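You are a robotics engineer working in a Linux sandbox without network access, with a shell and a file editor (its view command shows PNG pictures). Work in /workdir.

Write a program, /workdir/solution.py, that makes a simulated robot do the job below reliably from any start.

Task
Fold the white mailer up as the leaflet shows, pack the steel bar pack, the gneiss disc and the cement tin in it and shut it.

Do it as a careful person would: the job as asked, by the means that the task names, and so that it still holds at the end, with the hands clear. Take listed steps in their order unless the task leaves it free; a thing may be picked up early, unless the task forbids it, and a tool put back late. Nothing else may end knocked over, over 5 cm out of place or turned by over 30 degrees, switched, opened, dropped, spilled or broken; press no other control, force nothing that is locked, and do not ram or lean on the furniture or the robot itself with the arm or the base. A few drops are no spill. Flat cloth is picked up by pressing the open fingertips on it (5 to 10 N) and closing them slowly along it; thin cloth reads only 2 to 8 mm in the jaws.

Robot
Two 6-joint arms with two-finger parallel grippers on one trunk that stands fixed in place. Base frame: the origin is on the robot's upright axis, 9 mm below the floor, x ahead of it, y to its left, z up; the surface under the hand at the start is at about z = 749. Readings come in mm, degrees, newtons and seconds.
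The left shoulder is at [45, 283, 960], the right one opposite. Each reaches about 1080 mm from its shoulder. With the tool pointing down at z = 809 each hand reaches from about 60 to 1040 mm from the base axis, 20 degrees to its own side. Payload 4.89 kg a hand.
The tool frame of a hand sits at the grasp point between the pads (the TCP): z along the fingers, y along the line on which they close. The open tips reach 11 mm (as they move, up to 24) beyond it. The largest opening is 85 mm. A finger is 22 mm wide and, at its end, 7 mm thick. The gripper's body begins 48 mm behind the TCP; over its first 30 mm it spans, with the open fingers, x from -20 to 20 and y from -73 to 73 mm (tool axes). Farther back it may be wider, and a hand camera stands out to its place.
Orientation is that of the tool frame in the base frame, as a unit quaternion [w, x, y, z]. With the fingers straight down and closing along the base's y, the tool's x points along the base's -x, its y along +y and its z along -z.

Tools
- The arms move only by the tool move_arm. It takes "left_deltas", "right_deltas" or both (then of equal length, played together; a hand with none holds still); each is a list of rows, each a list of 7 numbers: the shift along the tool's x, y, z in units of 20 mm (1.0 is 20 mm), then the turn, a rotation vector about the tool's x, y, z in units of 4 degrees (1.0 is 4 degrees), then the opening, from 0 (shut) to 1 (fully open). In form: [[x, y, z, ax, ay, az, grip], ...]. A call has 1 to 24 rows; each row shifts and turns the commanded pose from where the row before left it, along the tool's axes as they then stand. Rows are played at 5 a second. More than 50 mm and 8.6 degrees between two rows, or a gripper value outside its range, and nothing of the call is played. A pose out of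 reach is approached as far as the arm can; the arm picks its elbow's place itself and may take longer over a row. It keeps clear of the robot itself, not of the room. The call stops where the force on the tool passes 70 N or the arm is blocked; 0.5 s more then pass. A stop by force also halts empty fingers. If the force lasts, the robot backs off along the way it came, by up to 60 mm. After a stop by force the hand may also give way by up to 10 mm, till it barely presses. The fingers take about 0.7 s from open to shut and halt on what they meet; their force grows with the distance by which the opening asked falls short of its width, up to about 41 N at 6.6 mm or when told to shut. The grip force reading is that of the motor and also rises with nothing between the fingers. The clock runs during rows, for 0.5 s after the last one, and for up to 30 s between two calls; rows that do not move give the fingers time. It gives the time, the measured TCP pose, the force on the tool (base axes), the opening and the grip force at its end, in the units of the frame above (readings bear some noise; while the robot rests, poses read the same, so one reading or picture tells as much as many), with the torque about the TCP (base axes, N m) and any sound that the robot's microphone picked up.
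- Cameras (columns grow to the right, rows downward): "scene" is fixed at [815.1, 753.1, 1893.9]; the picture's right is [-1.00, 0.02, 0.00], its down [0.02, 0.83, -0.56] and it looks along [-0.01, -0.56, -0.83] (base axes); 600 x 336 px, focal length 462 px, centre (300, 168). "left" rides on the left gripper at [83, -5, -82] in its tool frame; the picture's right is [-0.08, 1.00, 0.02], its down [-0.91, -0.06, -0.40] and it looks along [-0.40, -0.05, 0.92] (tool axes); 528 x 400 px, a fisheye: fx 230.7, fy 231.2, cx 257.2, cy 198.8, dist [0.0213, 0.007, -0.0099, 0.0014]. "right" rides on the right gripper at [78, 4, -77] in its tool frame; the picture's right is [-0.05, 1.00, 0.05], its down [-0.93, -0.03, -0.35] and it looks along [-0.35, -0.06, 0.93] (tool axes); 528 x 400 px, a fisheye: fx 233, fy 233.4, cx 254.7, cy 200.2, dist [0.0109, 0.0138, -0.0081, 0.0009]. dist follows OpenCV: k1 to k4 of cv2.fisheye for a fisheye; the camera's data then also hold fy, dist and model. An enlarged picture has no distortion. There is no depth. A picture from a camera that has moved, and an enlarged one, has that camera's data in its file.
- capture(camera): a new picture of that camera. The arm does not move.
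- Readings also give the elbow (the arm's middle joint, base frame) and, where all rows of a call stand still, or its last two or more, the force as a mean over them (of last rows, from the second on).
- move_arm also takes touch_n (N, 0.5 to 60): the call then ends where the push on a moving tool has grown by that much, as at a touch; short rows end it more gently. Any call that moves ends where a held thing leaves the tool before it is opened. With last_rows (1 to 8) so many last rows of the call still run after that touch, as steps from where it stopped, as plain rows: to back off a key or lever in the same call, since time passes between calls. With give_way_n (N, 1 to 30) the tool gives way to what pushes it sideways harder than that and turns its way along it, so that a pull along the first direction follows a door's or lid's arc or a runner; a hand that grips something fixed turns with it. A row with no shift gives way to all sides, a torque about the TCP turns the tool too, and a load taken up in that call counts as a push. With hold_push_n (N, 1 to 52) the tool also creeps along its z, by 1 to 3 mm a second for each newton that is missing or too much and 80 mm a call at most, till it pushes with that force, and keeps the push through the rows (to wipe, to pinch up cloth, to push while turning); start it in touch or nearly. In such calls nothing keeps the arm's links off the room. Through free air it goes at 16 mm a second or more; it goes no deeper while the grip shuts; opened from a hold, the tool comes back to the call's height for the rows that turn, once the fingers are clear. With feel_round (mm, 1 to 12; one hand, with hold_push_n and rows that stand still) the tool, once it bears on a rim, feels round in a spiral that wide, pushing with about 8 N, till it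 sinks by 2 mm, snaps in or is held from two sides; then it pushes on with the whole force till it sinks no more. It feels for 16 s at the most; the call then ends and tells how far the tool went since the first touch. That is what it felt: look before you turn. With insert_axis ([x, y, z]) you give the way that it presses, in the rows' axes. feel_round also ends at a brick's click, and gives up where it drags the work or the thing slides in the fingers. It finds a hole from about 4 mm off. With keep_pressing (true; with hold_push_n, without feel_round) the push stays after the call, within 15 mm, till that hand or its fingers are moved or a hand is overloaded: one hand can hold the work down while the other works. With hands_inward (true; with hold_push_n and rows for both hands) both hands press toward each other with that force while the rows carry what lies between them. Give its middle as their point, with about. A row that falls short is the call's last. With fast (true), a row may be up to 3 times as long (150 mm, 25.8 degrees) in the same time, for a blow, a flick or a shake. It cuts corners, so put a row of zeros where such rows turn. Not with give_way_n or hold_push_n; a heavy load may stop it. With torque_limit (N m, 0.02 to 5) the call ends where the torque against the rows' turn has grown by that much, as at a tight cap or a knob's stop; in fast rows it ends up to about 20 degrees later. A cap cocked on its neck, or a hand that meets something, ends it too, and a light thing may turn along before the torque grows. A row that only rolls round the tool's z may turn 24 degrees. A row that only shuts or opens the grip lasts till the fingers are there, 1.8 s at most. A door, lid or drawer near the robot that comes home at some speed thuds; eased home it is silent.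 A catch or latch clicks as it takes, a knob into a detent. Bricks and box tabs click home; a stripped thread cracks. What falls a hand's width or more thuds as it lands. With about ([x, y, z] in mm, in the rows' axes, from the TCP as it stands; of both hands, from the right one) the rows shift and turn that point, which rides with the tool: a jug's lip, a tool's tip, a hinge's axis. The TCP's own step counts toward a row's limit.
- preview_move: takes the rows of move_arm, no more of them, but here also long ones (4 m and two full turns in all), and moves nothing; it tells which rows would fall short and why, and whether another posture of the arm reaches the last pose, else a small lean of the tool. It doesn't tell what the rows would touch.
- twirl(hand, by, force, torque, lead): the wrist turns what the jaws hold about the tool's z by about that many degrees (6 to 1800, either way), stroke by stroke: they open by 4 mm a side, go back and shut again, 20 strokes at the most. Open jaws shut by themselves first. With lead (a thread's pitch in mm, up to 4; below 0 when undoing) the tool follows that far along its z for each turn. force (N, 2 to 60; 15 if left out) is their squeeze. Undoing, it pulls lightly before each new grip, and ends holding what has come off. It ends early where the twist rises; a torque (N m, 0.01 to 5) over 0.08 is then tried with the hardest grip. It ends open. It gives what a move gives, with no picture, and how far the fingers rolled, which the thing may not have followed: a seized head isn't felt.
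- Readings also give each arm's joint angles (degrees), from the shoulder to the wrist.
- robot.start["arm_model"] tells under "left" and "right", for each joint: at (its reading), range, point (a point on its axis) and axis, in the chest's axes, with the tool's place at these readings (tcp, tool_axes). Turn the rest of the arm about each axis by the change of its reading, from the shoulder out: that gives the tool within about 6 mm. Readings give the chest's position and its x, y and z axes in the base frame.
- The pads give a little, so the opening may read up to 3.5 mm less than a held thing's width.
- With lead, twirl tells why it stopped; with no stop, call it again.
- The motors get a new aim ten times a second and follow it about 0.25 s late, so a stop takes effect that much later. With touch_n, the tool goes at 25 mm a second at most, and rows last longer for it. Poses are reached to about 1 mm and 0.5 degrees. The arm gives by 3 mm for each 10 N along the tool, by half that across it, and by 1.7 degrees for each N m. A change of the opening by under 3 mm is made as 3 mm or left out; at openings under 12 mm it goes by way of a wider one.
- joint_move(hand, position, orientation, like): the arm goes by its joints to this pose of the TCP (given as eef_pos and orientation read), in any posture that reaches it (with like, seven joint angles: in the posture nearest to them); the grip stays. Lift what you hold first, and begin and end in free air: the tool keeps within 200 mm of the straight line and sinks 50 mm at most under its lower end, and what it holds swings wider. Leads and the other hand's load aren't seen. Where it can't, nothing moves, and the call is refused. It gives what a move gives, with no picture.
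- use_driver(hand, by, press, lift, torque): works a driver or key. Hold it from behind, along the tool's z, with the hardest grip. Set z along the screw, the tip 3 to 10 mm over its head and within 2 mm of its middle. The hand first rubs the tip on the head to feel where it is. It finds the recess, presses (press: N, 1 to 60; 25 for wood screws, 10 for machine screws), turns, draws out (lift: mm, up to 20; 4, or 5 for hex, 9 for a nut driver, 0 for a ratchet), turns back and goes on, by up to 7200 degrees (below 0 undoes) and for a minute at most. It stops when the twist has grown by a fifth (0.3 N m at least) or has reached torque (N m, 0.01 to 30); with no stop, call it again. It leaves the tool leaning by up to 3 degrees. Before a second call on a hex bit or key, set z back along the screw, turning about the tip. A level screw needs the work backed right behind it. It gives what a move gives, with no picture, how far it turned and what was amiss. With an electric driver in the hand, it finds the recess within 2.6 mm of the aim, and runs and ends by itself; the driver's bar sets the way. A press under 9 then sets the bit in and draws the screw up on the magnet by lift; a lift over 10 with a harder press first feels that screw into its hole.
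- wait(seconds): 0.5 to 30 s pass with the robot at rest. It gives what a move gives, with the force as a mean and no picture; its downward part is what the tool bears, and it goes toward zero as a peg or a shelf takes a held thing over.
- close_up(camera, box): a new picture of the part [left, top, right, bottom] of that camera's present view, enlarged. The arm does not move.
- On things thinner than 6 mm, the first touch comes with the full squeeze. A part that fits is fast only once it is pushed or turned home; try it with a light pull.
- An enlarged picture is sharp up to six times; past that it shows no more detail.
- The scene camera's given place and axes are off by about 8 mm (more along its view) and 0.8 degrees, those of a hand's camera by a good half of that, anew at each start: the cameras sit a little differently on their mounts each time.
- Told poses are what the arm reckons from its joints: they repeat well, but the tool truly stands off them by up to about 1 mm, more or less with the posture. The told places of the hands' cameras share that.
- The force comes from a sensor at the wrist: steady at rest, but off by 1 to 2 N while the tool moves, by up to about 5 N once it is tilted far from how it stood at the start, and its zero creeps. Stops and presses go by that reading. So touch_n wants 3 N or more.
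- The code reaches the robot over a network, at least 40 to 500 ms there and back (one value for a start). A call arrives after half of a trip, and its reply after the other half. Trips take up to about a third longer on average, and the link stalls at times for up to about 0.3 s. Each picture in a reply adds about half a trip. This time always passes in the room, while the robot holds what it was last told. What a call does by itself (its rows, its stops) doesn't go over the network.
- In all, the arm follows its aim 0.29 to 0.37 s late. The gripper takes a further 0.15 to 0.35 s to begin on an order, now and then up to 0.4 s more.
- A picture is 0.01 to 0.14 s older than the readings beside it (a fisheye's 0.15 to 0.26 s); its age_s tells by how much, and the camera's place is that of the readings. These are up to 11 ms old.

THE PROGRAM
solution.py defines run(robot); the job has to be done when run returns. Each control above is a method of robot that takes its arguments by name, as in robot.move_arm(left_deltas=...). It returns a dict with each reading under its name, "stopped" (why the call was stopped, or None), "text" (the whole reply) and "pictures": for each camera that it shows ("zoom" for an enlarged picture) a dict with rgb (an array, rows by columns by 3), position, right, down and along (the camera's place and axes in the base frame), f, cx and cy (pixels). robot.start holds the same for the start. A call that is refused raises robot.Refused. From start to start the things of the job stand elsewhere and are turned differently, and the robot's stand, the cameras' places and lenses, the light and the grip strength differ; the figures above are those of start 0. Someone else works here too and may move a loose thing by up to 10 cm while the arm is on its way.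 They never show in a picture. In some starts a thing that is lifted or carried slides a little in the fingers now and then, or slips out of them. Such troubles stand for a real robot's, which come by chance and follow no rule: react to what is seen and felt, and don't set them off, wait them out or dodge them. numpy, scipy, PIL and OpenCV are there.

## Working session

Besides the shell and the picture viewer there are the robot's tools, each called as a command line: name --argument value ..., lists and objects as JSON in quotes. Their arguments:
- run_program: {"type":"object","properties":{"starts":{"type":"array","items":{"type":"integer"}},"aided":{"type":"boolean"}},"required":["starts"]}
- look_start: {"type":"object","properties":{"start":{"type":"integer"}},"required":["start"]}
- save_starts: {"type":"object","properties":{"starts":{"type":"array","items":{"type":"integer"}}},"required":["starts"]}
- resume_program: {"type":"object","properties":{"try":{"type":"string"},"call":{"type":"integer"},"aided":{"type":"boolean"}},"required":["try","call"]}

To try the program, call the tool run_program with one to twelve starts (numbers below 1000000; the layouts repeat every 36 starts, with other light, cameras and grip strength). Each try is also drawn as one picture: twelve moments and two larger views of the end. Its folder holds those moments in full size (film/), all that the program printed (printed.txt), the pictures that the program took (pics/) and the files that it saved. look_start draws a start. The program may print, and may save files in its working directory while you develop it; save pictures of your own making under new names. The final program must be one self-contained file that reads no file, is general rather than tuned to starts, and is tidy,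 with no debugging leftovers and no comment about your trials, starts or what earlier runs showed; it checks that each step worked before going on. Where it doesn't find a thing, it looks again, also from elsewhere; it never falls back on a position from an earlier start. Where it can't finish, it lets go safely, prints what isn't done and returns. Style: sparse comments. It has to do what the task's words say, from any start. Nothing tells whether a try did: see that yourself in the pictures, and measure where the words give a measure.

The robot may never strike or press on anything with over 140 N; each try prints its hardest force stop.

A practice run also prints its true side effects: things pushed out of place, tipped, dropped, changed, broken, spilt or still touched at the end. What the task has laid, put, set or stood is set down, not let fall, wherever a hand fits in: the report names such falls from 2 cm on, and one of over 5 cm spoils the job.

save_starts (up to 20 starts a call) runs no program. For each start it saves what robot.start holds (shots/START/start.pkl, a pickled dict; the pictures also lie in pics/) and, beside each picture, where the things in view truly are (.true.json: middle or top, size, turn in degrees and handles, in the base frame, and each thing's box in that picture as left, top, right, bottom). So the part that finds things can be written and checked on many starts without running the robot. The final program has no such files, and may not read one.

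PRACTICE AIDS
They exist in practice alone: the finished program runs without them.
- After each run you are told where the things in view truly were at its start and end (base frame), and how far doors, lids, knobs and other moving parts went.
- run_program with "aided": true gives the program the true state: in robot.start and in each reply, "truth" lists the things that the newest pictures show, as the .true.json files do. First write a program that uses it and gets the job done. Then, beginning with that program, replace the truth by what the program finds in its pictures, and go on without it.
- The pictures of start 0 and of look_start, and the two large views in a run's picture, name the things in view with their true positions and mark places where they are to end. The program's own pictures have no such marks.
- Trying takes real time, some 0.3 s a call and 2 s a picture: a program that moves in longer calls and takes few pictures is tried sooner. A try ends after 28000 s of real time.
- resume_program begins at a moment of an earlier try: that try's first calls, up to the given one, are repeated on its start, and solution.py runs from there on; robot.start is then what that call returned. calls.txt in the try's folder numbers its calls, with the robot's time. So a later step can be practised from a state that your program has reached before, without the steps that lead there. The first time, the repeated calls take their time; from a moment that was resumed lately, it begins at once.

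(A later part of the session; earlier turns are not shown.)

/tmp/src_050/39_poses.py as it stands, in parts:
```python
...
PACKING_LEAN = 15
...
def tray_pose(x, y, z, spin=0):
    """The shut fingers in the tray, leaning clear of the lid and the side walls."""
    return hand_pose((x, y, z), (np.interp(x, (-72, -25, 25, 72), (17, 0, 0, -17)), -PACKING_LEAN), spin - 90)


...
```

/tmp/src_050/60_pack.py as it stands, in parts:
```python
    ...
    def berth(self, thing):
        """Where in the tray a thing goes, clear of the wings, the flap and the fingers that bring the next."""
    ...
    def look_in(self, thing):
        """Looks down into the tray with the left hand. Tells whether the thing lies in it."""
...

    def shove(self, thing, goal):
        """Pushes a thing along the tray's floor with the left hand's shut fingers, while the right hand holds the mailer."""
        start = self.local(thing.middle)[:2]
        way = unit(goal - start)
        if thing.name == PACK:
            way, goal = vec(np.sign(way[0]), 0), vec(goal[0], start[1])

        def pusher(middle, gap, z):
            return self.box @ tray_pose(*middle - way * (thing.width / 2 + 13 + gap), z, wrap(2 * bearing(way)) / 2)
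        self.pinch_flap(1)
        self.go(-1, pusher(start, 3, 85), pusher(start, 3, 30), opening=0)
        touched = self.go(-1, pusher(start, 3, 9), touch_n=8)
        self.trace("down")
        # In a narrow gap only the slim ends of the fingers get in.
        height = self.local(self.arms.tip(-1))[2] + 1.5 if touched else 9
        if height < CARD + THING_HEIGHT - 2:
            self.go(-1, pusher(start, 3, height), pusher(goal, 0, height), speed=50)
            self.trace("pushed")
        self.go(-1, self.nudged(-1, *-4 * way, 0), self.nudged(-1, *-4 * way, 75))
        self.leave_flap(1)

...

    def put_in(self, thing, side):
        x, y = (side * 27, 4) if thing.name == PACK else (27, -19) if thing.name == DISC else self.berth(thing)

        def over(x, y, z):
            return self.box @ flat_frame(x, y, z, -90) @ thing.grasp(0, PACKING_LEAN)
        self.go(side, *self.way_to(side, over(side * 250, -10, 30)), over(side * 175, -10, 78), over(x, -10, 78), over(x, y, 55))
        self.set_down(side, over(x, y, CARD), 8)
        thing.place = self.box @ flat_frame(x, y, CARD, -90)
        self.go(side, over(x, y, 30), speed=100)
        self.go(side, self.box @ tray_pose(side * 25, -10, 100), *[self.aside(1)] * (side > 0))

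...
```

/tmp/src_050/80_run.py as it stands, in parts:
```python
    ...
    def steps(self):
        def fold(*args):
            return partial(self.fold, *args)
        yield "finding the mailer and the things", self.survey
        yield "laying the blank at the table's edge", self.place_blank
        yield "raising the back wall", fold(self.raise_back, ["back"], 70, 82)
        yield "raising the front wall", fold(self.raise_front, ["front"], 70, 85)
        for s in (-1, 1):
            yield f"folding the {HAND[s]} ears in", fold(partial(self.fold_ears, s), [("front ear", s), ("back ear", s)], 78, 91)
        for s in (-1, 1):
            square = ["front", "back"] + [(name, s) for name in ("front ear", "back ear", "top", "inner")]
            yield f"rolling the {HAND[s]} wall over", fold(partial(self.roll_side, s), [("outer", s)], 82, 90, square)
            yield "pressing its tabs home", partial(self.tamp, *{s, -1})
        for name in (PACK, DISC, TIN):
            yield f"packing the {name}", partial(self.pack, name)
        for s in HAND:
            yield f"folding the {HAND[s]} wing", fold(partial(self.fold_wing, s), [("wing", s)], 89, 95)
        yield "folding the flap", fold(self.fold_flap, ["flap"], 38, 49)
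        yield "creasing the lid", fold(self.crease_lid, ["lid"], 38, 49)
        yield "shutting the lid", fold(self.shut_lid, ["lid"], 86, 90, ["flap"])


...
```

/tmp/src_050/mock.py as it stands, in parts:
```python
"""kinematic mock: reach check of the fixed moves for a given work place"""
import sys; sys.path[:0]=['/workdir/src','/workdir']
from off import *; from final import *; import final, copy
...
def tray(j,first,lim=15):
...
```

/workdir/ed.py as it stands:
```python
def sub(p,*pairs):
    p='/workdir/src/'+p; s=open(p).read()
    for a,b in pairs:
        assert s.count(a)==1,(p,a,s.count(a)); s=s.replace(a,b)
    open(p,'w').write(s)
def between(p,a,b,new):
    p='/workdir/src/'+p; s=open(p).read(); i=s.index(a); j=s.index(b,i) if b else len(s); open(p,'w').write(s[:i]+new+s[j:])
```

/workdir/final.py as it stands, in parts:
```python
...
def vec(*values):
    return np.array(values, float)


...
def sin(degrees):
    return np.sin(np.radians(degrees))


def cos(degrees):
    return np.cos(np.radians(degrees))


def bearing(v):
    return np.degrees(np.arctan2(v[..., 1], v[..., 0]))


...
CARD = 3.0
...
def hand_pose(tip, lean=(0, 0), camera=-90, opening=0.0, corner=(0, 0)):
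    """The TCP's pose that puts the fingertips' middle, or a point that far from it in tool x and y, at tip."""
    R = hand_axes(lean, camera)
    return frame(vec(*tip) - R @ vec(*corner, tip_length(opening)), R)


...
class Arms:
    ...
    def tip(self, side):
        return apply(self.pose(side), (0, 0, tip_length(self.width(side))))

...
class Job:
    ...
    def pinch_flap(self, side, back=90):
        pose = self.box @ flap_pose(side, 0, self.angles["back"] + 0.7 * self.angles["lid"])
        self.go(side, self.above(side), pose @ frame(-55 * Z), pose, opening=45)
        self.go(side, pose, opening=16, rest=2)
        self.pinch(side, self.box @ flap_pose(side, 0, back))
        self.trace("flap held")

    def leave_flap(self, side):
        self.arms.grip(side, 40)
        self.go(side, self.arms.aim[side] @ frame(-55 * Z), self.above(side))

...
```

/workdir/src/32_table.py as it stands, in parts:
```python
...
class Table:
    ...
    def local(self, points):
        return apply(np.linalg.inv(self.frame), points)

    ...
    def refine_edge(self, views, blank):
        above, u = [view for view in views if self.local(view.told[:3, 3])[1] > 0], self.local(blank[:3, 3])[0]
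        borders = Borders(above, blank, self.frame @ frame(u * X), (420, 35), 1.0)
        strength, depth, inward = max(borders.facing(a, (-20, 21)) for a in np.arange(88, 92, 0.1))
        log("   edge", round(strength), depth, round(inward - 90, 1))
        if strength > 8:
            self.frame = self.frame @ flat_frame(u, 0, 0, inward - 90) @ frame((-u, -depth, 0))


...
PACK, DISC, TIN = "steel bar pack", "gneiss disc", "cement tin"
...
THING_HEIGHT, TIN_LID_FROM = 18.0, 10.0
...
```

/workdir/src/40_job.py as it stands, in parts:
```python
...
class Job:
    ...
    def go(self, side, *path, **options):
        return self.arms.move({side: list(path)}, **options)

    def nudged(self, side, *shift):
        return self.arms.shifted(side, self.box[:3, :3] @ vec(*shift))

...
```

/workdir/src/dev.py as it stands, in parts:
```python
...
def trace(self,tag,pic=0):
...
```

```bash
cd /workdir && python3 - <<'E'
import sys; sys.path.insert(0,'/workdir')
from ed import *
sub('32_table.py',("strength > 8","strength > 15"))
between('60_pack.py','    def shove(self','    def put_in(','''    def shove(self, thing):
        """Pushes a thing sideways to its berth with the left hand's shut fingers, while the right hand holds the mailer."""
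        start, goal = self.local(thing.middle)[:2], self.berth(thing)
        spin = 0 if thing.name == PACK else np.clip(bearing(goal - start), -25, 12)
        way = np.sign(goal[0]) * vec(cos(spin), sin(spin))
        end = start + way * (goal[0] - start[0]) / way[0]

        def pusher(middle, gap, z):
            return self.box @ tray_pose(*np.clip(middle - way * (thing.width / 2 + 13 + gap), (-74, -40), (74, 28)), z, spin)
        self.pinch_flap(1)
        self.go(-1, pusher(start, 3, 85), pusher(start, 3, 30), opening=0)
        touched = self.go(-1, pusher(start, 3, 9), touch_n=8)
        self.trace("down")
        # In a narrow gap only the slim ends of the fingers get in.
        height = self.local(self.arms.tip(-1))[2] + 1.5 if touched else 9
        if height < CARD + THING_HEIGHT - 2:
            self.go(-1, pusher(start, 3, height), pusher(end, 0, height), speed=50)
            self.trace("pushed")
        self.go(-1, self.nudged(-1, *-4 * way, 0), self.nudged(-1, *-4 * way, 75))
        self.leave_flap(1)

    def stow(self, thing):
        """Shoves a thing aside until it leaves room for the next. Gives False if it is not in the tray."""
        for leeway in (3, 4, 6, 9):
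            if not self.look_in(thing):
                return False
            goal = self.berth(thing)[0]
            if thing.name == TIN or np.sign(goal) * (goal - self.local(thing.middle)[0]) < leeway:
                return True
            self.shove(thing)
        return self.look_in(thing)

''')
sub('39_poses.py',('''    """The shut fingers in the tray, leaning clear of the lid and the side walls."""
    return hand_pose((x, y, z), (np.interp(x, (-72, -25, 25, 72), (17, 0, 0, -17)), -PACKING_LEAN), spin - 90)''',
'''    """The shut fingers in the tray, leaning clear of the lid and the walls."""
    lean = np.interp(x, (-72, -25, 25, 72), (17, 0, 0, -17)), np.interp(y, (-40, -16), (9, -PACKING_LEAN))
    return hand_pose((x, y, z), lean, spin - 90)'''))
sub('80_run.py',('["lid"], 86, 90','["lid"], 88, 90'))
E
sed -n 28,66p src/60_pack.py | head -5; cat ed.py; cat src/mock.py | sed -n 1,111p; cat src/mock_fold.py src/mock_rec.py
```

```text
        self.trace("looked in")
        self.trace_thing(thing)
        return place is not None

    def shove(self, thing):
def sub(p,*pairs):
    p='/workdir/src/'+p; s=open(p).read()
    for a,b in pairs:
        assert s.count(a)==1,(p,a,s.count(a)); s=s.replace(a,b)
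    open(p,'w').write(s)
def between(p,a,b,new):
    p='/workdir/src/'+p; s=open(p).read(); i=s.index(a); j=s.index(b,i) if b else len(s); open(p,'w').write(s[:i]+new+s[j:])
"""kinematic mock: reach check of the fixed moves for a given work place"""
import sys; sys.path[:0]=['/workdir/src','/workdir']
from off import *; from final import *; import final, copy
final.log=lambda *a: None
np.set_printoptions(precision=0,suppress=True,linewidth=220)
TB=pickle.load(open('/workdir/pics/tables.pkl','rb'))
class MArms(Arms):
    def __init__(s,st):
        s.reading=st; s.aim={h:Arms.pose(s,h) for h in HAND}; s.opening={1:85,-1:85}; s.heard=''; s.carrier=s.pressing=None; s.low=850; s.rec=[]; s.tag=''
    def pose(s,h): return s.aim[h]
    def width(s,h): return s.opening[h]
    def wait(s,t): pass
    def force(s,h): return vec(0,0,40 if s.pressing else 7)
    def move(s,paths,speed=200,opening=None,rest=0,**o):
        P=s.rows(paths,speed)
        f=sys._getframe(1)
        while f.f_code.co_name in('go','grip','press','let_up'): f=f.f_back
        n=len(next(iter(P.values())))
        s.rec.append((f.f_code.co_name,f.f_lineno,{h:np.array(P.get(h,[s.aim[h]]*n)) for h in HAND},list(P)))
        for h,p in P.items():
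            s.aim[h]=p[-1]
            if opening is not None: s.opening[h]=opening
        return False
def pinch(j,side,pose): j.go(side,pose,opening=0)
Job.pinch=pinch
final.Edges=lambda v:v; final.fit_mailer=lambda e,T,a,r:(1,T,dict(a)); final.search_mailer=lambda v,T,a:T; final.find_in_tray=lambda t,*a:t.place; final.HEIGHT=54
_shove=Job.shove
def shove(j,t,goal): _shove(j,t,goal); t.place=j.box@flat_frame(*goal,CARD,-90)
Job.shove=shove
def recover(j,name): raise sys.exc_info()[1]
Job.recover=recover
def do_steps(j,a,b):
    for n,f in list(j.steps())[a:b]: f()
def job(i):
    j=Job.__new__(Job); j.arms=MArms(start(i)); j.table,j.box=copy.deepcopy(TB[i]); j.angles=dict.fromkeys(PANELS,0.); j.robot=type('R',(),{'Refused':KeyboardInterrupt}); j.look=lambda *a,**k:[0]*len(a); j.save_state=lambda *a:None; j.find_box=lambda *a:0; j.trace=lambda *a:None; j.trace_thing=lambda *a:None
    TT=truth(i); z=j.box[2,3]
    j.things={n:Thing(n,flat_frame(*TT[n]['centre'][:2],z,TT[n]['yaw']*(n==PACK)),*TT[n]['size'][:2]) for n in TINTS}
    t=j.table; t.length=1200; t.cells=grid(t.frame,(-1200,0),(0,900),5); u,v,_=np.moveaxis(t.local(t.cells),-1,0)
    t.room=ndimage.distance_transform_edt(~((v>700)|((v>480)&(u<-370)&(u>-840))))*5
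    j.choose_places(); return j
def rooms(j):
    R={}
    for n,l,P,moved in j.arms.rec:
        for h in moved:
            m=joint_room(h,P[h]).min(); k=(n,l,HAND[h][0]); R[k]=min(R.get(k,99),m)
    return R
import inspect
exec(inspect.getsource(joint_room).replace('def joint_room','def room_parts').replace('np.minimum.reduce([elbow - 15,','np.array([np.where(elbow>15,elbow-15,810.3-np.hypot(r,h)),'))
PN=['far','near','shoulder','pitch','swing','roll','plate','other']
def rooms(j):
    R={}
    for n,l,P,moved in j.arms.rec:
        for h in moved:
            m=room_parts(h,P[h]).min(1)
            for q,x in zip(PN,m):
                k='%s:%d%s/%s'%(n[:9],l,HAND[h][0],q); R[k]=min(R.get(k,99),x)
    return R
def bad(j,lim=2): 
    R=rooms(j); return ' '.join('%s %.0f'%(k,R[k]) for k in sorted(R,key=R.get) if R[k]<lim)
def sim_place(j,out):
    final.find_thing=lambda name,*a: copy.deepcopy(j.things[name]); final.calibrate=lambda v,T,h:T
    j.table.refine_edge=lambda *a:1; pass
    def pick(name,side,camera,lean):
        t=j.things[name]; out.append('%s%s/%d%s'%(HAND[side][0].upper(),name.split()[-1],lean,j.table.local(t.middle)[:2].round().astype(int)))
        j.arms.grip=lambda s,o: j.arms.opening.update({s:t.span(camera)}) or t.span(camera)
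        r=Job.pick(j,name,side,camera,lean); del j.arms.grip; return r
    def slide(nooks,route):
        out.append('<%s %d>'%(','.join(n[0][:2]+str(n[1]) for n in nooks.values()),len(route))); return Job.slide(j,nooks,route)
    j.pick=pick; j.slide=slide
    j.look_round(); j.place_blank()
import clr
GP={w:np.concatenate([p[::7] for p in clr.parts(w).values()]) for w in(0,)}
def plate_gap(h,T):
    def d(p):
        q=np.c_[p[:,0]-175,p[:,2]-797]; return (np.linalg.norm(np.maximum(q,0),axis=1)+np.minimum(q.max(1),0)).min()
    return min([(d(apply(T,GP[0])),'hand')]+[(d(np.linspace(a,b,20))-r,n) for n,(a,b,r) in clr.arm_points(h,T).items() if n[0] in 'wf'])
def plate(j,lim=20):
    R={}
    for n,l,P,moved in j.arms.rec:
        for h in moved:
            for T in P[h]:
                if T[0,3]<600:
                    d,what=plate_gap(h,T); k='%s:%d%s.%s'%(n[:9],l,HAND[h][0],what); R[k]=min(R.get(k,99),d)
    return ' '.join('%s/plate %.0f'%(k,R[k]) for k in sorted(R,key=R.get) if R[k]<lim)
def stand(j,lim=45):
    R={}; n=unit([0,-250,190]); up=unit([0,190,250])
    def d(p):
        q=j.table.local(p)-(0,490,0); a=q@up; 
        return np.sqrt(np.maximum(abs(q[:,0]+605)-235,0)**2+np.maximum(abs(a-160)-160,0)**2+np.maximum(q@n,0)**2).min()
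    for f,l,P,moved in j.arms.rec:
        for h in moved:
            for T in P[h]:
                m=min([d(apply(T,GP[0][::5]))]+[d(np.linspace(a,b,8))-r for a,b,r in clr.arm_points(h,T).values()])
                k='%s:%d%s'%(f[:9],l,HAND[h][0]); R[k]=min(R.get(k,99),m)
    return ' '.join('%s/stand %.0f'%(k,R[k]) for k in sorted(R,key=R.get) if R[k]<lim)
def armarm(j,lim=25):
    R={}
    for f,l,P,moved in j.arms.rec:
        for A,B in zip(P[1],P[-1]):
            m=clr.armarm(np.eye(4),A,B); k='%s:%d/%s-%s'%(f[:9],l,*m[1:]); R[k]=min(R.get(k,99),m[0])
    return ' '.join('%s %.0f'%(k,R[k]) for k in sorted(R,key=R.get) if R[k]<lim)
def tray(j,first,lim=15):
    R={}; F=panel_frames(clr.TRAY); inv=np.linalg.inv(j.box)
    def d(p):
        q=apply(inv,p); return min(np.linalg.norm(np.maximum(abs(q-c)-h,0),axis=1).min() for c,h in(((0,62,150),(87,3,91)),((0,66,125),(145,8,45)),((100,0,33),(5,63,33)),((-100,0,33),(5,63,33)),((0,-62,32),(100,2,32))))
    for f,l,P,moved in j.arms.rec[first:]:
        for h in moved:
            for T in P[h]:
                m=min([d(apply(T,GP[0][::2]))]+[d(np.linspace(a,b,12))-r for a,b,r in clr.arm_points(h,T).values()])
                k='%s:%d%s'%(f[:9],l,HAND[h][0]); R[k]=min(R.get(k,99),m)
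    return ' '.join('%s/tray %.0f'%(k,R[k]) for k in sorted(R,key=R.get) if R[k]<lim)
import sys; sys.path[:0]=['/workdir/src']
from mock import *
for i in (map(int,sys.argv[1:]) if sys.argv[1:] else range(36)):
    j=job(i); W=j.work_place()
    j.box=W; j.arms.aim={h:j.aside(h) for h in HAND}; j.arms.rec=[]
    do_steps(j,2,10); do_steps(j,13,99)
    print('%2d'%i,'yaw %.0f u %.0f'%(xyyaw(W)[3],j.station),xyyaw(j.shift)[[0,1,3]],'%.0f %.0f'%(blank_room(W),tray_room(j.box)),j.hand_for(back_room,1),j.hand_for(front_room,-1),bad(j,4)[:330],plate(j),stand(j),armarm(j))
import sys; sys.path[:0]=['/workdir/src']
from mock import *
for i in (map(int,sys.argv[1:]) if sys.argv[1:] else range(36)):
    j=job(i); j.angles.update(clr.TRAY); j.box=j.tray_place(); j.arms.aim={h:j.aside(h) for h in HAND}; o=[]
    for n,f in (('in',lambda:j.look_in(j.things[TIN])),('wd',j.withdraw),('r1',lambda:j.look_round((-70,60))),('r2',lambda:j.look_round((90,-50))),('insp',j.inspect),('wd2',j.withdraw)):
        j.arms.rec=[]; f(); t=' '.join(x for x in(bad(j,0),plate(j),stand(j,25),armarm(j),tray(j,0,8)) if x)
        if t: o.append(n+': '+re.sub(r'travel:\d+','',t))
    if o: print(i,' | '.join(o))
```

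```bash
cd /workdir && for s in 75 76 80 81 83 88 90 91 53; do echo -n "$s: "; sed -n '/-- 17/,$p' runs/050_start$s/log.txt | grep fits | tr '\n' ' '; echo; done; for d in runs/04[3479]_start*; do echo -n "$d: "; sed -n '/-- 17/,$p' $d/log.txt | grep fit | tr '\n' ' ' | cut -c1-200; echo; done
```

```text
75:    fits 0.58 0.58 {'lid': 90, 'flap': 85}    fits 0.52 0.52 {'lid': 91, 'flap': 64} 
76:    fits 0.62 0.62 {'lid': 90, 'flap': 85}    fits 0.58 0.58 {'lid': 93, 'flap': 55} 
80:    fits 0.76 0.76 {'lid': 86, 'flap': 105}    fits 0.79 0.79 {'lid': 86, 'flap': 59} 
81:    fits 0.65 0.65 {'lid': 90, 'flap': 85}    fits 0.60 0.60 {'lid': 91, 'flap': 65} 
83:    fits 0.64 0.64 {'lid': 90, 'flap': 86}    fits 0.56 0.56 {'lid': 91, 'flap': 67} 
88:    fits 0.60 0.60 {'lid': 90, 'flap': 84}    fits 0.54 0.54 {'lid': 91, 'flap': 63} 
90:    fits 0.63 0.63 {'lid': 90, 'flap': 105}    fits 0.59 0.59 {'lid': 91, 'flap': 66} 
91:    fits 0.64 0.64 {'lid': 90, 'flap': 85}    fits 0.61 0.61 {'lid': 93, 'flap': 48} 
53:    fits 0.65 0.65 {'lid': 90, 'flap': 84}    fits 0.57 0.57 {'lid': 91, 'flap': 67} 
runs/043_start1:    fits 0.72 0.72 {'lid': 90, 'flap': 85} 

runs/043_start14:    fits 0.59 0.59 {'lid': 90, 'flap': 85} 

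runs/043_start29:    fits 0.52 0.52 {'lid': 90, 'flap': 84} 

runs/043_start35: 
runs/044_start0:    fits 0.69 0.69 {'lid': 90, 'flap': 85} 

runs/044_start12: 
runs/044_start2: 
runs/044_start27: 
runs/044_start34:    fits 0.59 0.59 {'lid': 90, 'flap': 86} 

runs/044_start35:    fits 0.64 0.64 {'lid': 90, 'flap': 85} 

runs/044_start6:    fits 0.68 0.68 {'lid': 90, 'flap': 84} 

runs/044_start7:    fits 0.60 0.60 {'lid': 90, 'flap': 86} 

runs/047_start12:    fits 0.64 0.64 {'lid': 90, 'flap': 84} 

runs/047_start2:    fits 0.30 0.30 {'lid': 92, 'flap': 84}    fits 0.51 0.51 {'lid': 91, 'flap': 99} 

runs/047_start27:    fits 0.36 0.37 {'lid': 91, 'flap': 85} 

runs/047_start41:    fits 0.64 0.64 {'lid': 90, 'flap': 84} 

runs/047_start53:    fits 0.65 0.65 {'lid': 90, 'flap': 84} 

runs/047_start66:    fits 0.65 0.65 {'lid': 90, 'flap': 84} 

runs/049_start27:    fits 0.63 0.63 {'lid': 90, 'flap': 85}    fits 0.62 0.62 {'lid': 93, 'flap': 53} 
```

```bash
cd /workdir && sed -i 's/^def shove(j,t,goal): _shove(j,t,goal); t.place=j.box@flat_frame(\*goal,CARD,-90)/def shove(j,t): _shove(j,t); t.place=j.box@flat_frame(*j.berth(t),CARD,-90)/' src/mock.py && ./build.sh && cat src/mock_plan.py && (timeout 550 python3 src/mock_plan.py 0 2 7 12 14 27 28 29 35 > /tmp/p1.txt 2>&1 & timeout 550 python3 src/mock_plan.py 20 21 22 23 24 25 26 31 32 33 > /tmp/p2.txt 2>&1; wait); cut -c1-330 /tmp/p1.txt /tmp/p2.txt
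```

```text
import sys,time; sys.path[:0]=['/workdir/src']
from mock import *
for i in (map(int,sys.argv[1:]) if sys.argv[1:] else range(36)):
    j=job(i); out=[]; t0=time.time(); k=999
    try:
        sim_place(j,out); out.append('|'); j.angles.update(clr.TRAY); j.box=j.tray_place(); j.arms.aim={h:j.aside(h) for h in HAND}; k=len(j.arms.rec)
        for n in (PACK,DISC,TIN): j.pack(n)
    except Failed as e: out.append('FAILED '+str(e))
    print(i,' '.join(out),'%.0fs'%(time.time()-t0),'##',bad(j,0),plate(j),stand(j,25),armarm(j),tray(j,k,2.5))
0 Rdisc/0[-309  251] Rtin/0[-332   81] <to0,to180 5> Lpack/-28[-844  310] <to0,to180 4> | Lpack/15[-940  140] Rdisc/15[-200  260] Rtin/15[-200   80] 0s ##     pinch_fla:1682r/tray 0 pinch_fla:1683r/tray 0 pinch:24r/tray 0 leave_fla:1688r/tray 0 leave_fla:1689r/tray 1
2 Rpack/0[-234  267] Rtin/0[-277  191] <to180,to0 5> <to90,to270 24> <to45,to225 22> | Rpack/15[-60 400] Ldisc/15[-892  228] Rtin/15[-180  480] 0s ##     pinch_fla:1682r/tray 0 pinch_fla:1683r/tray 0 pinch:24r/tray 0 leave_fla:1688r/tray 0 leave_fla:1689r/tray 1
7 Ldisc/0[-255  178] Ltin/0[-322   62] <to0,to180 5> <to0,to180 24> <to0,to180 6> | Lpack/15[-915  152] Rdisc/15[-220  480] Ltin/15[-840  260] 0s ##     pinch_fla:1682r/tray 0 pinch_fla:1683r/tray 0 pinch:24r/tray 0 leave_fla:1688r/tray 0 leave_fla:1689r/tray 1
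12 Rpack/0[-319  272] Rdisc/0[-254   82] <to0,to180 5> <to0,to180 8> Ltin/-40[-850  270] | Rpack/15[-120  280] Rdisc/15[-120  140] Ltin/15[-840  200] 0s ##     pinch_fla:1682r/tray 0 pinch_fla:1683r/tray 0 pinch:24r/tray 0 leave_fla:1688r/tray 0 leave_fla:1689r/tray 1
14 Rtin/0[-289  192] Rdisc/0[-343   68] <to0,to180 5> <to0,to180 20> | Lpack/15[-867   58] Rdisc/15[-100  320] Rtin/15[-100  200] 0s ##     pinch_fla:1682r/tray 0 pinch_fla:1683r/tray 0 pinch:24r/tray 0 leave_fla:1688r/tray 0 leave_fla:1689r/tray 1
27 Lpack/0[-366   53] Ldisc/0[-499   40] <to270,to90 5> <to270,to90 24> <to0,to180 19> | Lpack/15[-760   60] Ldisc/15[-860  100] Ltin/15[-960  182] 0s ##     pinch_fla:1682r/tray 0 pinch_fla:1683r/tray 0 pinch:24r/tray 0 leave_fla:1688r/tray 0 leave_fla:1689r/tray 1
28 Rtin/0[-210  169] Lpack/0[-270   78] <to0,to180 5> <to0,to180 22> | Rpack/15[-280  500] Ldisc/15[-871  255] Rtin/15[-160  480] 0s ##     pinch_fla:1682r/tray 0 pinch_fla:1683r/tray 0 pinch:24r/tray 0 leave_fla:1688r/tray 0 leave_fla:1689r/tray 1
29 Lpack/0[-241  298] Ltin/0[-363  274] <to0,to180 5> <to0,to180 24> | Lpack/15[-240  480] Ldisc/15[-862  328] Rtin/15[-120  480] 0s ##   put_in:1650l/stand 18  pinch_fla:1682r/tray 0 pinch_fla:1683r/tray 0 pinch:24r/tray 0 leave_fla:1688r/tray 0 leave_fla:1689r/tray 1
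35 Ltin/0[-288  199] Rdisc/0[-199  138] <to0,to180 5> <to0,to180 24> <to0,to180 13> | Lpack/15[-919  151] Rdisc/15[-120  480] Ltin/15[-280  500] 0s ##     pinch_fla:1682r/tray 0 pinch_fla:1683r/tray 0 pinch:24r/tray 0 leave_fla:1688r/tray 0 leave_fla:1689r/tray 1
20 Rdisc/0[-317  256] Rtin/0[-245  169] <to45,to225 5> <to45,to225 9> Lpack/24[-852  287] | Lpack/15[-880  200] Rdisc/15[-180  260] Rtin/15[-180  140] 0s ##     pinch_fla:1682r/tray 0 pinch_fla:1683r/tray 0 pinch:24r/tray 0 leave_fla:1688r/tray 0 leave_fla:1689r/tray 1
21 Rdisc/0[-290  282] Rpack/0[-284   64] <to0,to180 5> <to0,to180 17> | Rpack/15[-140   60] Rdisc/15[-140  280] Ltin/15[-948   48] 0s ##     pinch_fla:1682r/tray 0 pinch_fla:1683r/tray 0 pinch:24r/tray 0 leave_fla:1688r/tray 0 leave_fla:1689r/tray 1
22 Lpack/24[-825  306] Rtin/0[-276   86] <to0,to180 5> <to0,to180 5> | Lpack/15[-960  160] Rdisc/15[-226  171] Rtin/15[-220   60] 0s ##     pinch_fla:1682r/tray 0 pinch_fla:1683r/tray 0 pinch:24r/tray 0 leave_fla:1688r/tray 0 leave_fla:1689r/tray 1
23 Rpack/0[-288  289] Rtin/0[-255   67] <to0,to180 5> <to0,to180 7> | Rpack/15[-220  280] Ldisc/15[-956  233] Rtin/15[-220   60] 0s ##     pinch_fla:1682r/tray 0 pinch_fla:1683r/tray 0 pinch:24r/tray 0 leave_fla:1688r/tray 0 leave_fla:1689r/tray 1
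24 Rpack/0[-304  140] Rtin/0[-181   46] <to0,to180 5> <to0,to180 5> | Rpack/15[-180  160] Ldisc/15[-923  143] Rtin/15[-140   60] 0s ##     pinch_fla:1682r/tray 0 pinch_fla:1683r/tray 0 pinch:24r/tray 0 leave_fla:1688r/tray 0 leave_fla:1689r/tray 1
25 Rtin/0[-361  345] Rdisc/0[-309  185] <to0,to180 5> <to0,to180 11> | Lpack/15[-892  158] Rdisc/15[-140  180] Rtin/15[-280  540] 0s ##     pinch_fla:1682r/tray 0 pinch_fla:1683r/tray 0 pinch:24r/tray 0 leave_fla:1688r/tray 0 leave_fla:1689r/tray 1
26 Rpack/0[-321  278] <to0,to180 5> <to0,to180 6> | Rpack/15[-180  300] Rdisc/15[-190  187] Ltin/15[-962  135] 0s ##     pinch_fla:1682r/tray 0 pinch_fla:1683r/tray 0 pinch:24r/tray 0 leave_fla:1688r/tray 0 leave_fla:1689r/tray 1
31 Rtin/0[-400  198] Rpack/0[-348   81] <to0,to180 5> <to0,to180 17> | Rpack/15[-100   80] Ldisc/15[-947   85] Rtin/15[-120  200] 0s ##     pinch_fla:1682r/tray 0 pinch_fla:1683r/tray 0 pinch:24r/tray 0 leave_fla:1688r/tray 0 leave_fla:1689r/tray 1
32 Rpack/0[-397  258] Rdisc/0[-290  120] <to0,to180 5> <to0,to180 6> | Rpack/15[-200  260] Rdisc/15[-200  120] Ltin/15[-932   67] 0s ##     pinch_fla:1682r/tray 0 pinch_fla:1683r/tray 0 pinch:24r/tray 0 leave_fla:1688r/tray 0 leave_fla:1689r/tray 1
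33 Rdisc/0[-205  283] Rtin/0[-246  117] <to0,to180 5> <to0,to180 6> | Lpack/15[-899  102] Rdisc/15[-160  280] Rtin/15[-140  140] 0s ##     pinch_fla:1682r/tray 0 pinch_fla:1683r/tray 0 pinch:24r/tray 0 leave_fla:1688r/tray 0 leave_fla:1689r/tray 1
```

run_program --starts '[92,93,94,95,96,97,98,100,103,104,105,80]' --aided true

```text
start 92: the program ran to its end; ended at 845 s after 442 calls; force stops 0; side effects: none; picture: runs/052_start92/film.png
truly, at the start (base frame, mm): white mailer middle [713.0, 122.0, 736.0], turned -177.0 degrees; steel bar pack middle [1015.0, 181.0, 742.0], turned 86.0 degrees; white mailer inside top [714.0, 118.0, 737.0], turned -177.0 degrees; gneiss disc middle [593.0, -148.0, 743.0], turned -154.0 degrees; cement tin middle [481.0, -130.0, 743.0], turned 2.0 degrees; white mailer tuck flap middle [727.0, -150.0, 736.0], turned to -0.0 degrees (shut 90.0, open 0.0); white mailer front wall middle [709.0, 215.0, 736.0], turned to 0.0 degrees (shut 90.0, open 0.0); white mailer lid middle [723.0, -62.0, 736.0], turned to -0.0 degrees (shut 90.0, open 0.0); white mailer right lid wing middle [607.0, -69.0, 736.0], turned to 0.0 degrees (shut 90.0, open 0.0); white mailer right front ear middle [582.0, 207.0, 736.0], turned to -0.0 degrees (shut 90.0, open 0.0); white mailer left front ear middle [836.0, 220.0, 736.0], turned to -0.0 degrees (shut 90.0, open 0.0); white mailer left lid wing middle [838.0, -58.0, 736.0], turned to 0.0 degrees (shut 90.0, open 0.0); leaflet middle [1021.0, -214.0, 867.0], turned -139.0 degrees; white mailer back wall middle [718.0, 29.0, 736.0], turned to -0.0 degrees (shut 90.0, open 0.0); white mailer right outer wall middle [579.0, 115.0, 736.0], turned to 0.0 degrees (shut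 90.0, open 0.0); white mailer right back ear middle [591.0, 24.0, 736.0], turned to 0.0 degrees (shut 90.0, open 0.0)
truly, at the end (base frame, mm): white mailer right wall top middle [627.0, 26.0, 799.0], turned to 81.3 degrees (shut 90.0, open 0.0); white mailer left wall top middle [729.0, 198.0, 799.0], turned to 87.7 degrees (shut 90.0, open 0.0); white mailer right outer wall middle [625.0, 23.0, 767.0], turned to 89.6 degrees (shut 90.0, open 0.0); white mailer left outer wall middle [730.0, 201.0, 767.0], turned to 89.6 degrees (shut 90.0, open 0.0); white mailer right inner wall middle [629.0, 29.0, 769.0], turned to 97.9 degrees (shut 90.0, open 0.0); white mailer right lid wing middle [633.0, 34.0, 773.0], turned to 94.7 degrees (shut 90.0, open 0.0); white mailer left inner wall middle [727.0, 195.0, 768.0], turned to 91.6 degrees (shut 90.0, open 0.0); white mailer left lid wing middle [724.0, 189.0, 773.0], turned to 96.1 degrees (shut 90.0, open 0.0); white mailer lid middle [678.0, 112.0, 796.0], turned to 91.1 degrees (shut 90.0, open 0.0); white mailer front wall middle [625.0, 143.0, 767.0], turned to 89.2 degrees (shut 90.0, open 0.0); white mailer tuck flap middle [627.0, 142.0, 766.0], turned to 88.5 degrees (shut 90.0, open 0.0); white mailer back wall middle [730.0, 81.0, 767.0], turned to 91.1 degrees (shut 90.0, open 0.0)
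truly, parts that move: white mailer tuck flap turns from 90 (shut) to 0 (open) degrees: -0 at the start, -0 to 108.1 on the way, 88.5 at the end; white mailer front wall turns from 90 (shut) to 0 (open) degrees: 0 at the start, -4 to 144.3 on the way, 89.2 at the end; white mailer lid turns from 90 (shut) to 0 (open) degrees: -0 at the start, -6.1 to 91.1 on the way, 91.1 at the end; white mailer right lid wing turns from 90 (shut) to 0 (open) degrees: 0 at the start, 0 to 160.6 on the way, 94.7 at the end; white mailer right front ear turns from 90 (shut) to 0 (open) degrees: -0 at the start, -21.9 to 160.7 on the way, 89.6 at the end; white mailer left front ear turns from 90 (shut) to 0 (open) degrees: -0 at the start, -21.9 to 157.8 on the way, 89.5 at the end; white mailer left lid wing turns from 90 (shut) to 0 (open) degrees: 0 at the start, 0 to 163.8 on the way, 96.1 at the end; white mailer back wall turns from 90 (shut) to 0 (open) degrees: -0 at the start, -0 to 142.5 on the way, 91.1 at the end
done

start 93: the program ran to its end; ended at 878 s after 406 calls; force stops 0; side effects: none; picture: runs/052_start93/film.png
truly, at the start (base frame, mm): white mailer middle [712.0, 178.0, 749.0], turned -76.0 degrees; steel bar pack middle [477.0, 14.0, 756.0], turned 41.0 degrees; white mailer inside top [715.0, 179.0, 751.0], turned -76.0 degrees; gneiss disc middle [662.0, -102.0, 756.0], turned -49.0 degrees; cement tin middle [831.0, 576.0, 757.0], turned 148.0 degrees; white mailer left front ear middle [592.0, 280.0, 749.0], turned to -0.0 degrees (shut 90.0, open 0.0); white mailer left inner wall middle [663.0, 377.0, 749.0], turned to 0.0 degrees (shut 90.0, open 0.0); white mailer right front ear middle [653.0, 33.0, 749.0],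 turned to -0.0 degrees (shut 90.0, open 0.0); white mailer left wall top middle [671.0, 343.0, 749.0], turned to 0.0 degrees (shut 90.0, open 0.0); white mailer right inner wall middle [760.0, -20.0, 749.0], turned to 0.0 degrees (shut 90.0, open 0.0); white mailer left outer wall middle [679.0, 310.0, 749.0], turned to 0.0 degrees (shut 90.0, open 0.0); white mailer right wall top middle [752.0, 14.0, 749.0], turned to 0.0 degrees (shut 90.0, open 0.0); white mailer right outer wall middle [744.0, 47.0, 749.0], turned to 0.0 degrees (shut 90.0, open 0.0); white mailer front wall middle [621.0, 156.0, 749.0], turned to 0.0 degrees (shut 90.0, open 0.0); white mailer left back ear middle [770.0, 324.0, 749.0], turned to 0.0 degrees (shut 90.0, open 0.0); white mailer right back ear middle [831.0, 77.0, 749.0], turned to 0.0 degrees (shut 90.0, open 0.0)
truly, at the end (base frame, mm): white mailer right wall top middle [587.0, 88.0, 812.0], turned to 88.5 degrees (shut 90.0, open 0.0); white mailer left wall top middle [670.0, 271.0, 812.0], turned to 86.0 degrees (shut 90.0, open 0.0); white mailer right outer wall middle [586.0, 85.0, 781.0], turned to 89.6 degrees (shut 90.0, open 0.0); white mailer left outer wall middle [671.0, 274.0, 781.0], turned to 89.6 degrees (shut 90.0, open 0.0); white mailer right inner wall middle [589.0, 92.0, 781.0], turned to 90.9 degrees (shut 90.0, open 0.0); white mailer right lid wing middle [591.0, 97.0, 786.0], turned to 94.9 degrees (shut 90.0, open 0.0); white mailer left inner wall middle [668.0, 267.0, 782.0], turned to 93.4 degrees (shut 90.0, open 0.0); white mailer left lid wing middle [666.0, 261.0, 786.0], turned to 95.0 degrees (shut 90.0, open 0.0); white mailer lid middle [629.0, 179.0, 810.0], turned to 91.0 degrees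 (shut 90.0, open 0.0); white mailer front wall middle [572.0, 205.0, 780.0], turned to 89.2 degrees (shut 90.0, open 0.0); white mailer tuck flap middle [575.0, 204.0, 779.0], turned to 88.6 degrees (shut 90.0, open 0.0); white mailer back wall middle [684.0, 154.0, 781.0], turned to 91.2 degrees (shut 90.0, open 0.0)
truly, parts that move: white mailer left front ear turns from 90 (shut) to 0 (open) degrees: -0 at the start, -23.9 to 159.9 on the way, 89.5 at the end; white mailer left inner wall turns from 90 (shut) to 0 (open) degrees: 0 at the start, 0 to 120.5 on the way, 93.4 at the end; white mailer right front ear turns from 90 (shut) to 0 (open) degrees: -0 at the start, -23.9 to 158.1 on the way, 89.6 at the end; white mailer left wall top turns from 90 (shut) to 0 (open) degrees: 0 at the start, 0 to 99.3 on the way, 86 at the end; white mailer right inner wall turns from 90 (shut) to 0 (open) degrees: 0 at the start, 0 to 119.6 on the way, 90.9 at the end; white mailer left outer wall turns from 90 (shut) to 0 (open) degrees: 0 at the start, 0 to 90.4 on the way, 89.6 at the end; white mailer right wall top turns from 90 (shut) to 0 (open) degrees: 0 at the start, 0 to 99.5 on the way, 88.5 at the end; white mailer right outer wall turns from 90 (shut) to 0 (open) degrees: 0 at the start, 0 to 90.5 on the way, 89.6 at the end
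done

start 94: the program ran to its end; ended at 820 s after 393 calls; force stops 0; side effects: none; picture: runs/052_start94/film.png
truly, at the start (base frame, mm): white mailer middle [769.0, 111.0, 735.0], turned -133.0 degrees; steel bar pack middle [1012.0, 154.0, 742.0], turned 2.0 degrees; white mailer inside top [772.0, 108.0, 737.0], turned -133.0 degrees; gneiss disc middle [522.0, -216.0, 744.0], turned 59.0 degrees; cement tin middle [489.0, -123.0, 743.0], turned -15.0 degrees; white mailer front wall middle [701.0, 174.0, 735.0], turned to 0.0 degrees (shut 90.0, open 0.0); white mailer right lid wing middle [828.0, -100.0, 735.0], turned to 0.0 degrees (shut 90.0, open 0.0); white mailer right back ear middle [750.0, -45.0, 735.0], turned to 0.0 degrees (shut 90.0, open 0.0); white mailer right front ear middle [615.0, 79.0, 735.0], turned to -0.0 degrees (shut 90.0, open 0.0); white mailer right inner wall middle [631.0, -40.0, 735.0], turned to 0.0 degrees (shut 90.0, open 0.0); white mailer left front ear middle [787.0, 267.0, 735.0], turned to -0.0 degrees (shut 90.0, open 0.0); white mailer right wall top middle [654.0, -14.0, 735.0], turned to 0.0 degrees (shut 90.0, open 0.0); white mailer right outer wall middle [678.0, 11.0, 735.0], turned to 0.0 degrees (shut 90.0, open 0.0); white mailer left outer wall middle [860.0, 210.0, 735.0], turned to 0.0 degrees (shut 90.0, open 0.0); white mailer left wall top middle [884.0, 236.0, 735.0], turned to 0.0 degrees (shut 90.0, open 0.0); white mailer lid middle [905.0, -14.0, 735.0], turned to -0.0 degrees (shut 90.0, open 0.0)
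truly, at the end (base frame, mm): white mailer right wall top middle [649.0, 18.0, 798.0], turned to 89.1 degrees (shut 90.0, open 0.0); white mailer left wall top middle [748.0, 192.0, 799.0], turned to 84.4 degrees (shut 90.0, open 0.0); white mailer right outer wall middle [647.0, 15.0, 767.0], turned to 89.6 degrees (shut 90.0, open 0.0); white mailer left outer wall middle [750.0, 195.0, 767.0], turned to 89.6 degrees (shut 90.0, open 0.0); white mailer right inner wall middle [651.0, 22.0, 768.0], turned to 90.3 degrees (shut 90.0, open 0.0); white mailer right lid wing middle [654.0, 27.0, 773.0], turned to 94.9 degrees (shut 90.0, open 0.0); white mailer left inner wall middle [746.0, 189.0, 768.0], turned to 95.0 degrees (shut 90.0, open 0.0); white mailer left lid wing middle [743.0, 183.0, 773.0], turned to 95.3 degrees (shut 90.0, open 0.0); white mailer lid middle [699.0, 105.0, 796.0], turned to 91.1 degrees (shut 90.0, open 0.0); white mailer front wall middle [645.0, 136.0, 767.0], turned to 89.2 degrees (shut 90.0, open 0.0); white mailer tuck flap middle [647.0, 135.0, 766.0], turned to 88.5 degrees (shut 90.0, open 0.0); white mailer back wall middle [751.0, 75.0, 767.0], turned to 91.1 degrees (shut 90.0, open 0.0)
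truly, parts that move: white mailer front wall turns from 90 (shut) to 0 (open) degrees: 0 at the start, -4 to 143.7 on the way, 89.2 at the end; white mailer right lid wing turns from 90 (shut) to 0 (open) degrees: 0 at the start, 0 to 160.9 on the way, 94.9 at the end; white mailer right back ear turns from 90 (shut) to 0 (open) degrees: 0 at the start, -12.8 to 156.8 on the way, 89.5 at the end; white mailer right front ear turns from 90 (shut) to 0 (open) degrees: -0 at the start, -20.2 to 159.4 on the way, 89.5 at the end; white mailer right inner wall turns from 90 (shut) to 0 (open) degrees: 0 at the start, 0 to 120.5 on the way, 90.3 at the end; white mailer left front ear turns from 90 (shut) to 0 (open) degrees: -0 at the start, -20.2 to 159.4 on the way, 89.5 at the end; white mailer right wall top turns from 90 (shut) to 0 (open) degrees: 0 at the start, 0 to 99.4 on the way, 89.1 at the end; white mailer right outer wall turns from 90 (shut) to 0 (open) degrees: 0 at the start, 0 to 90.4 on the way, 89.6 at the end
done

start 95: the program ran to its end; ended at 717 s after 392 calls; force stops 0; side effects: none; picture: runs/052_start95/film.png
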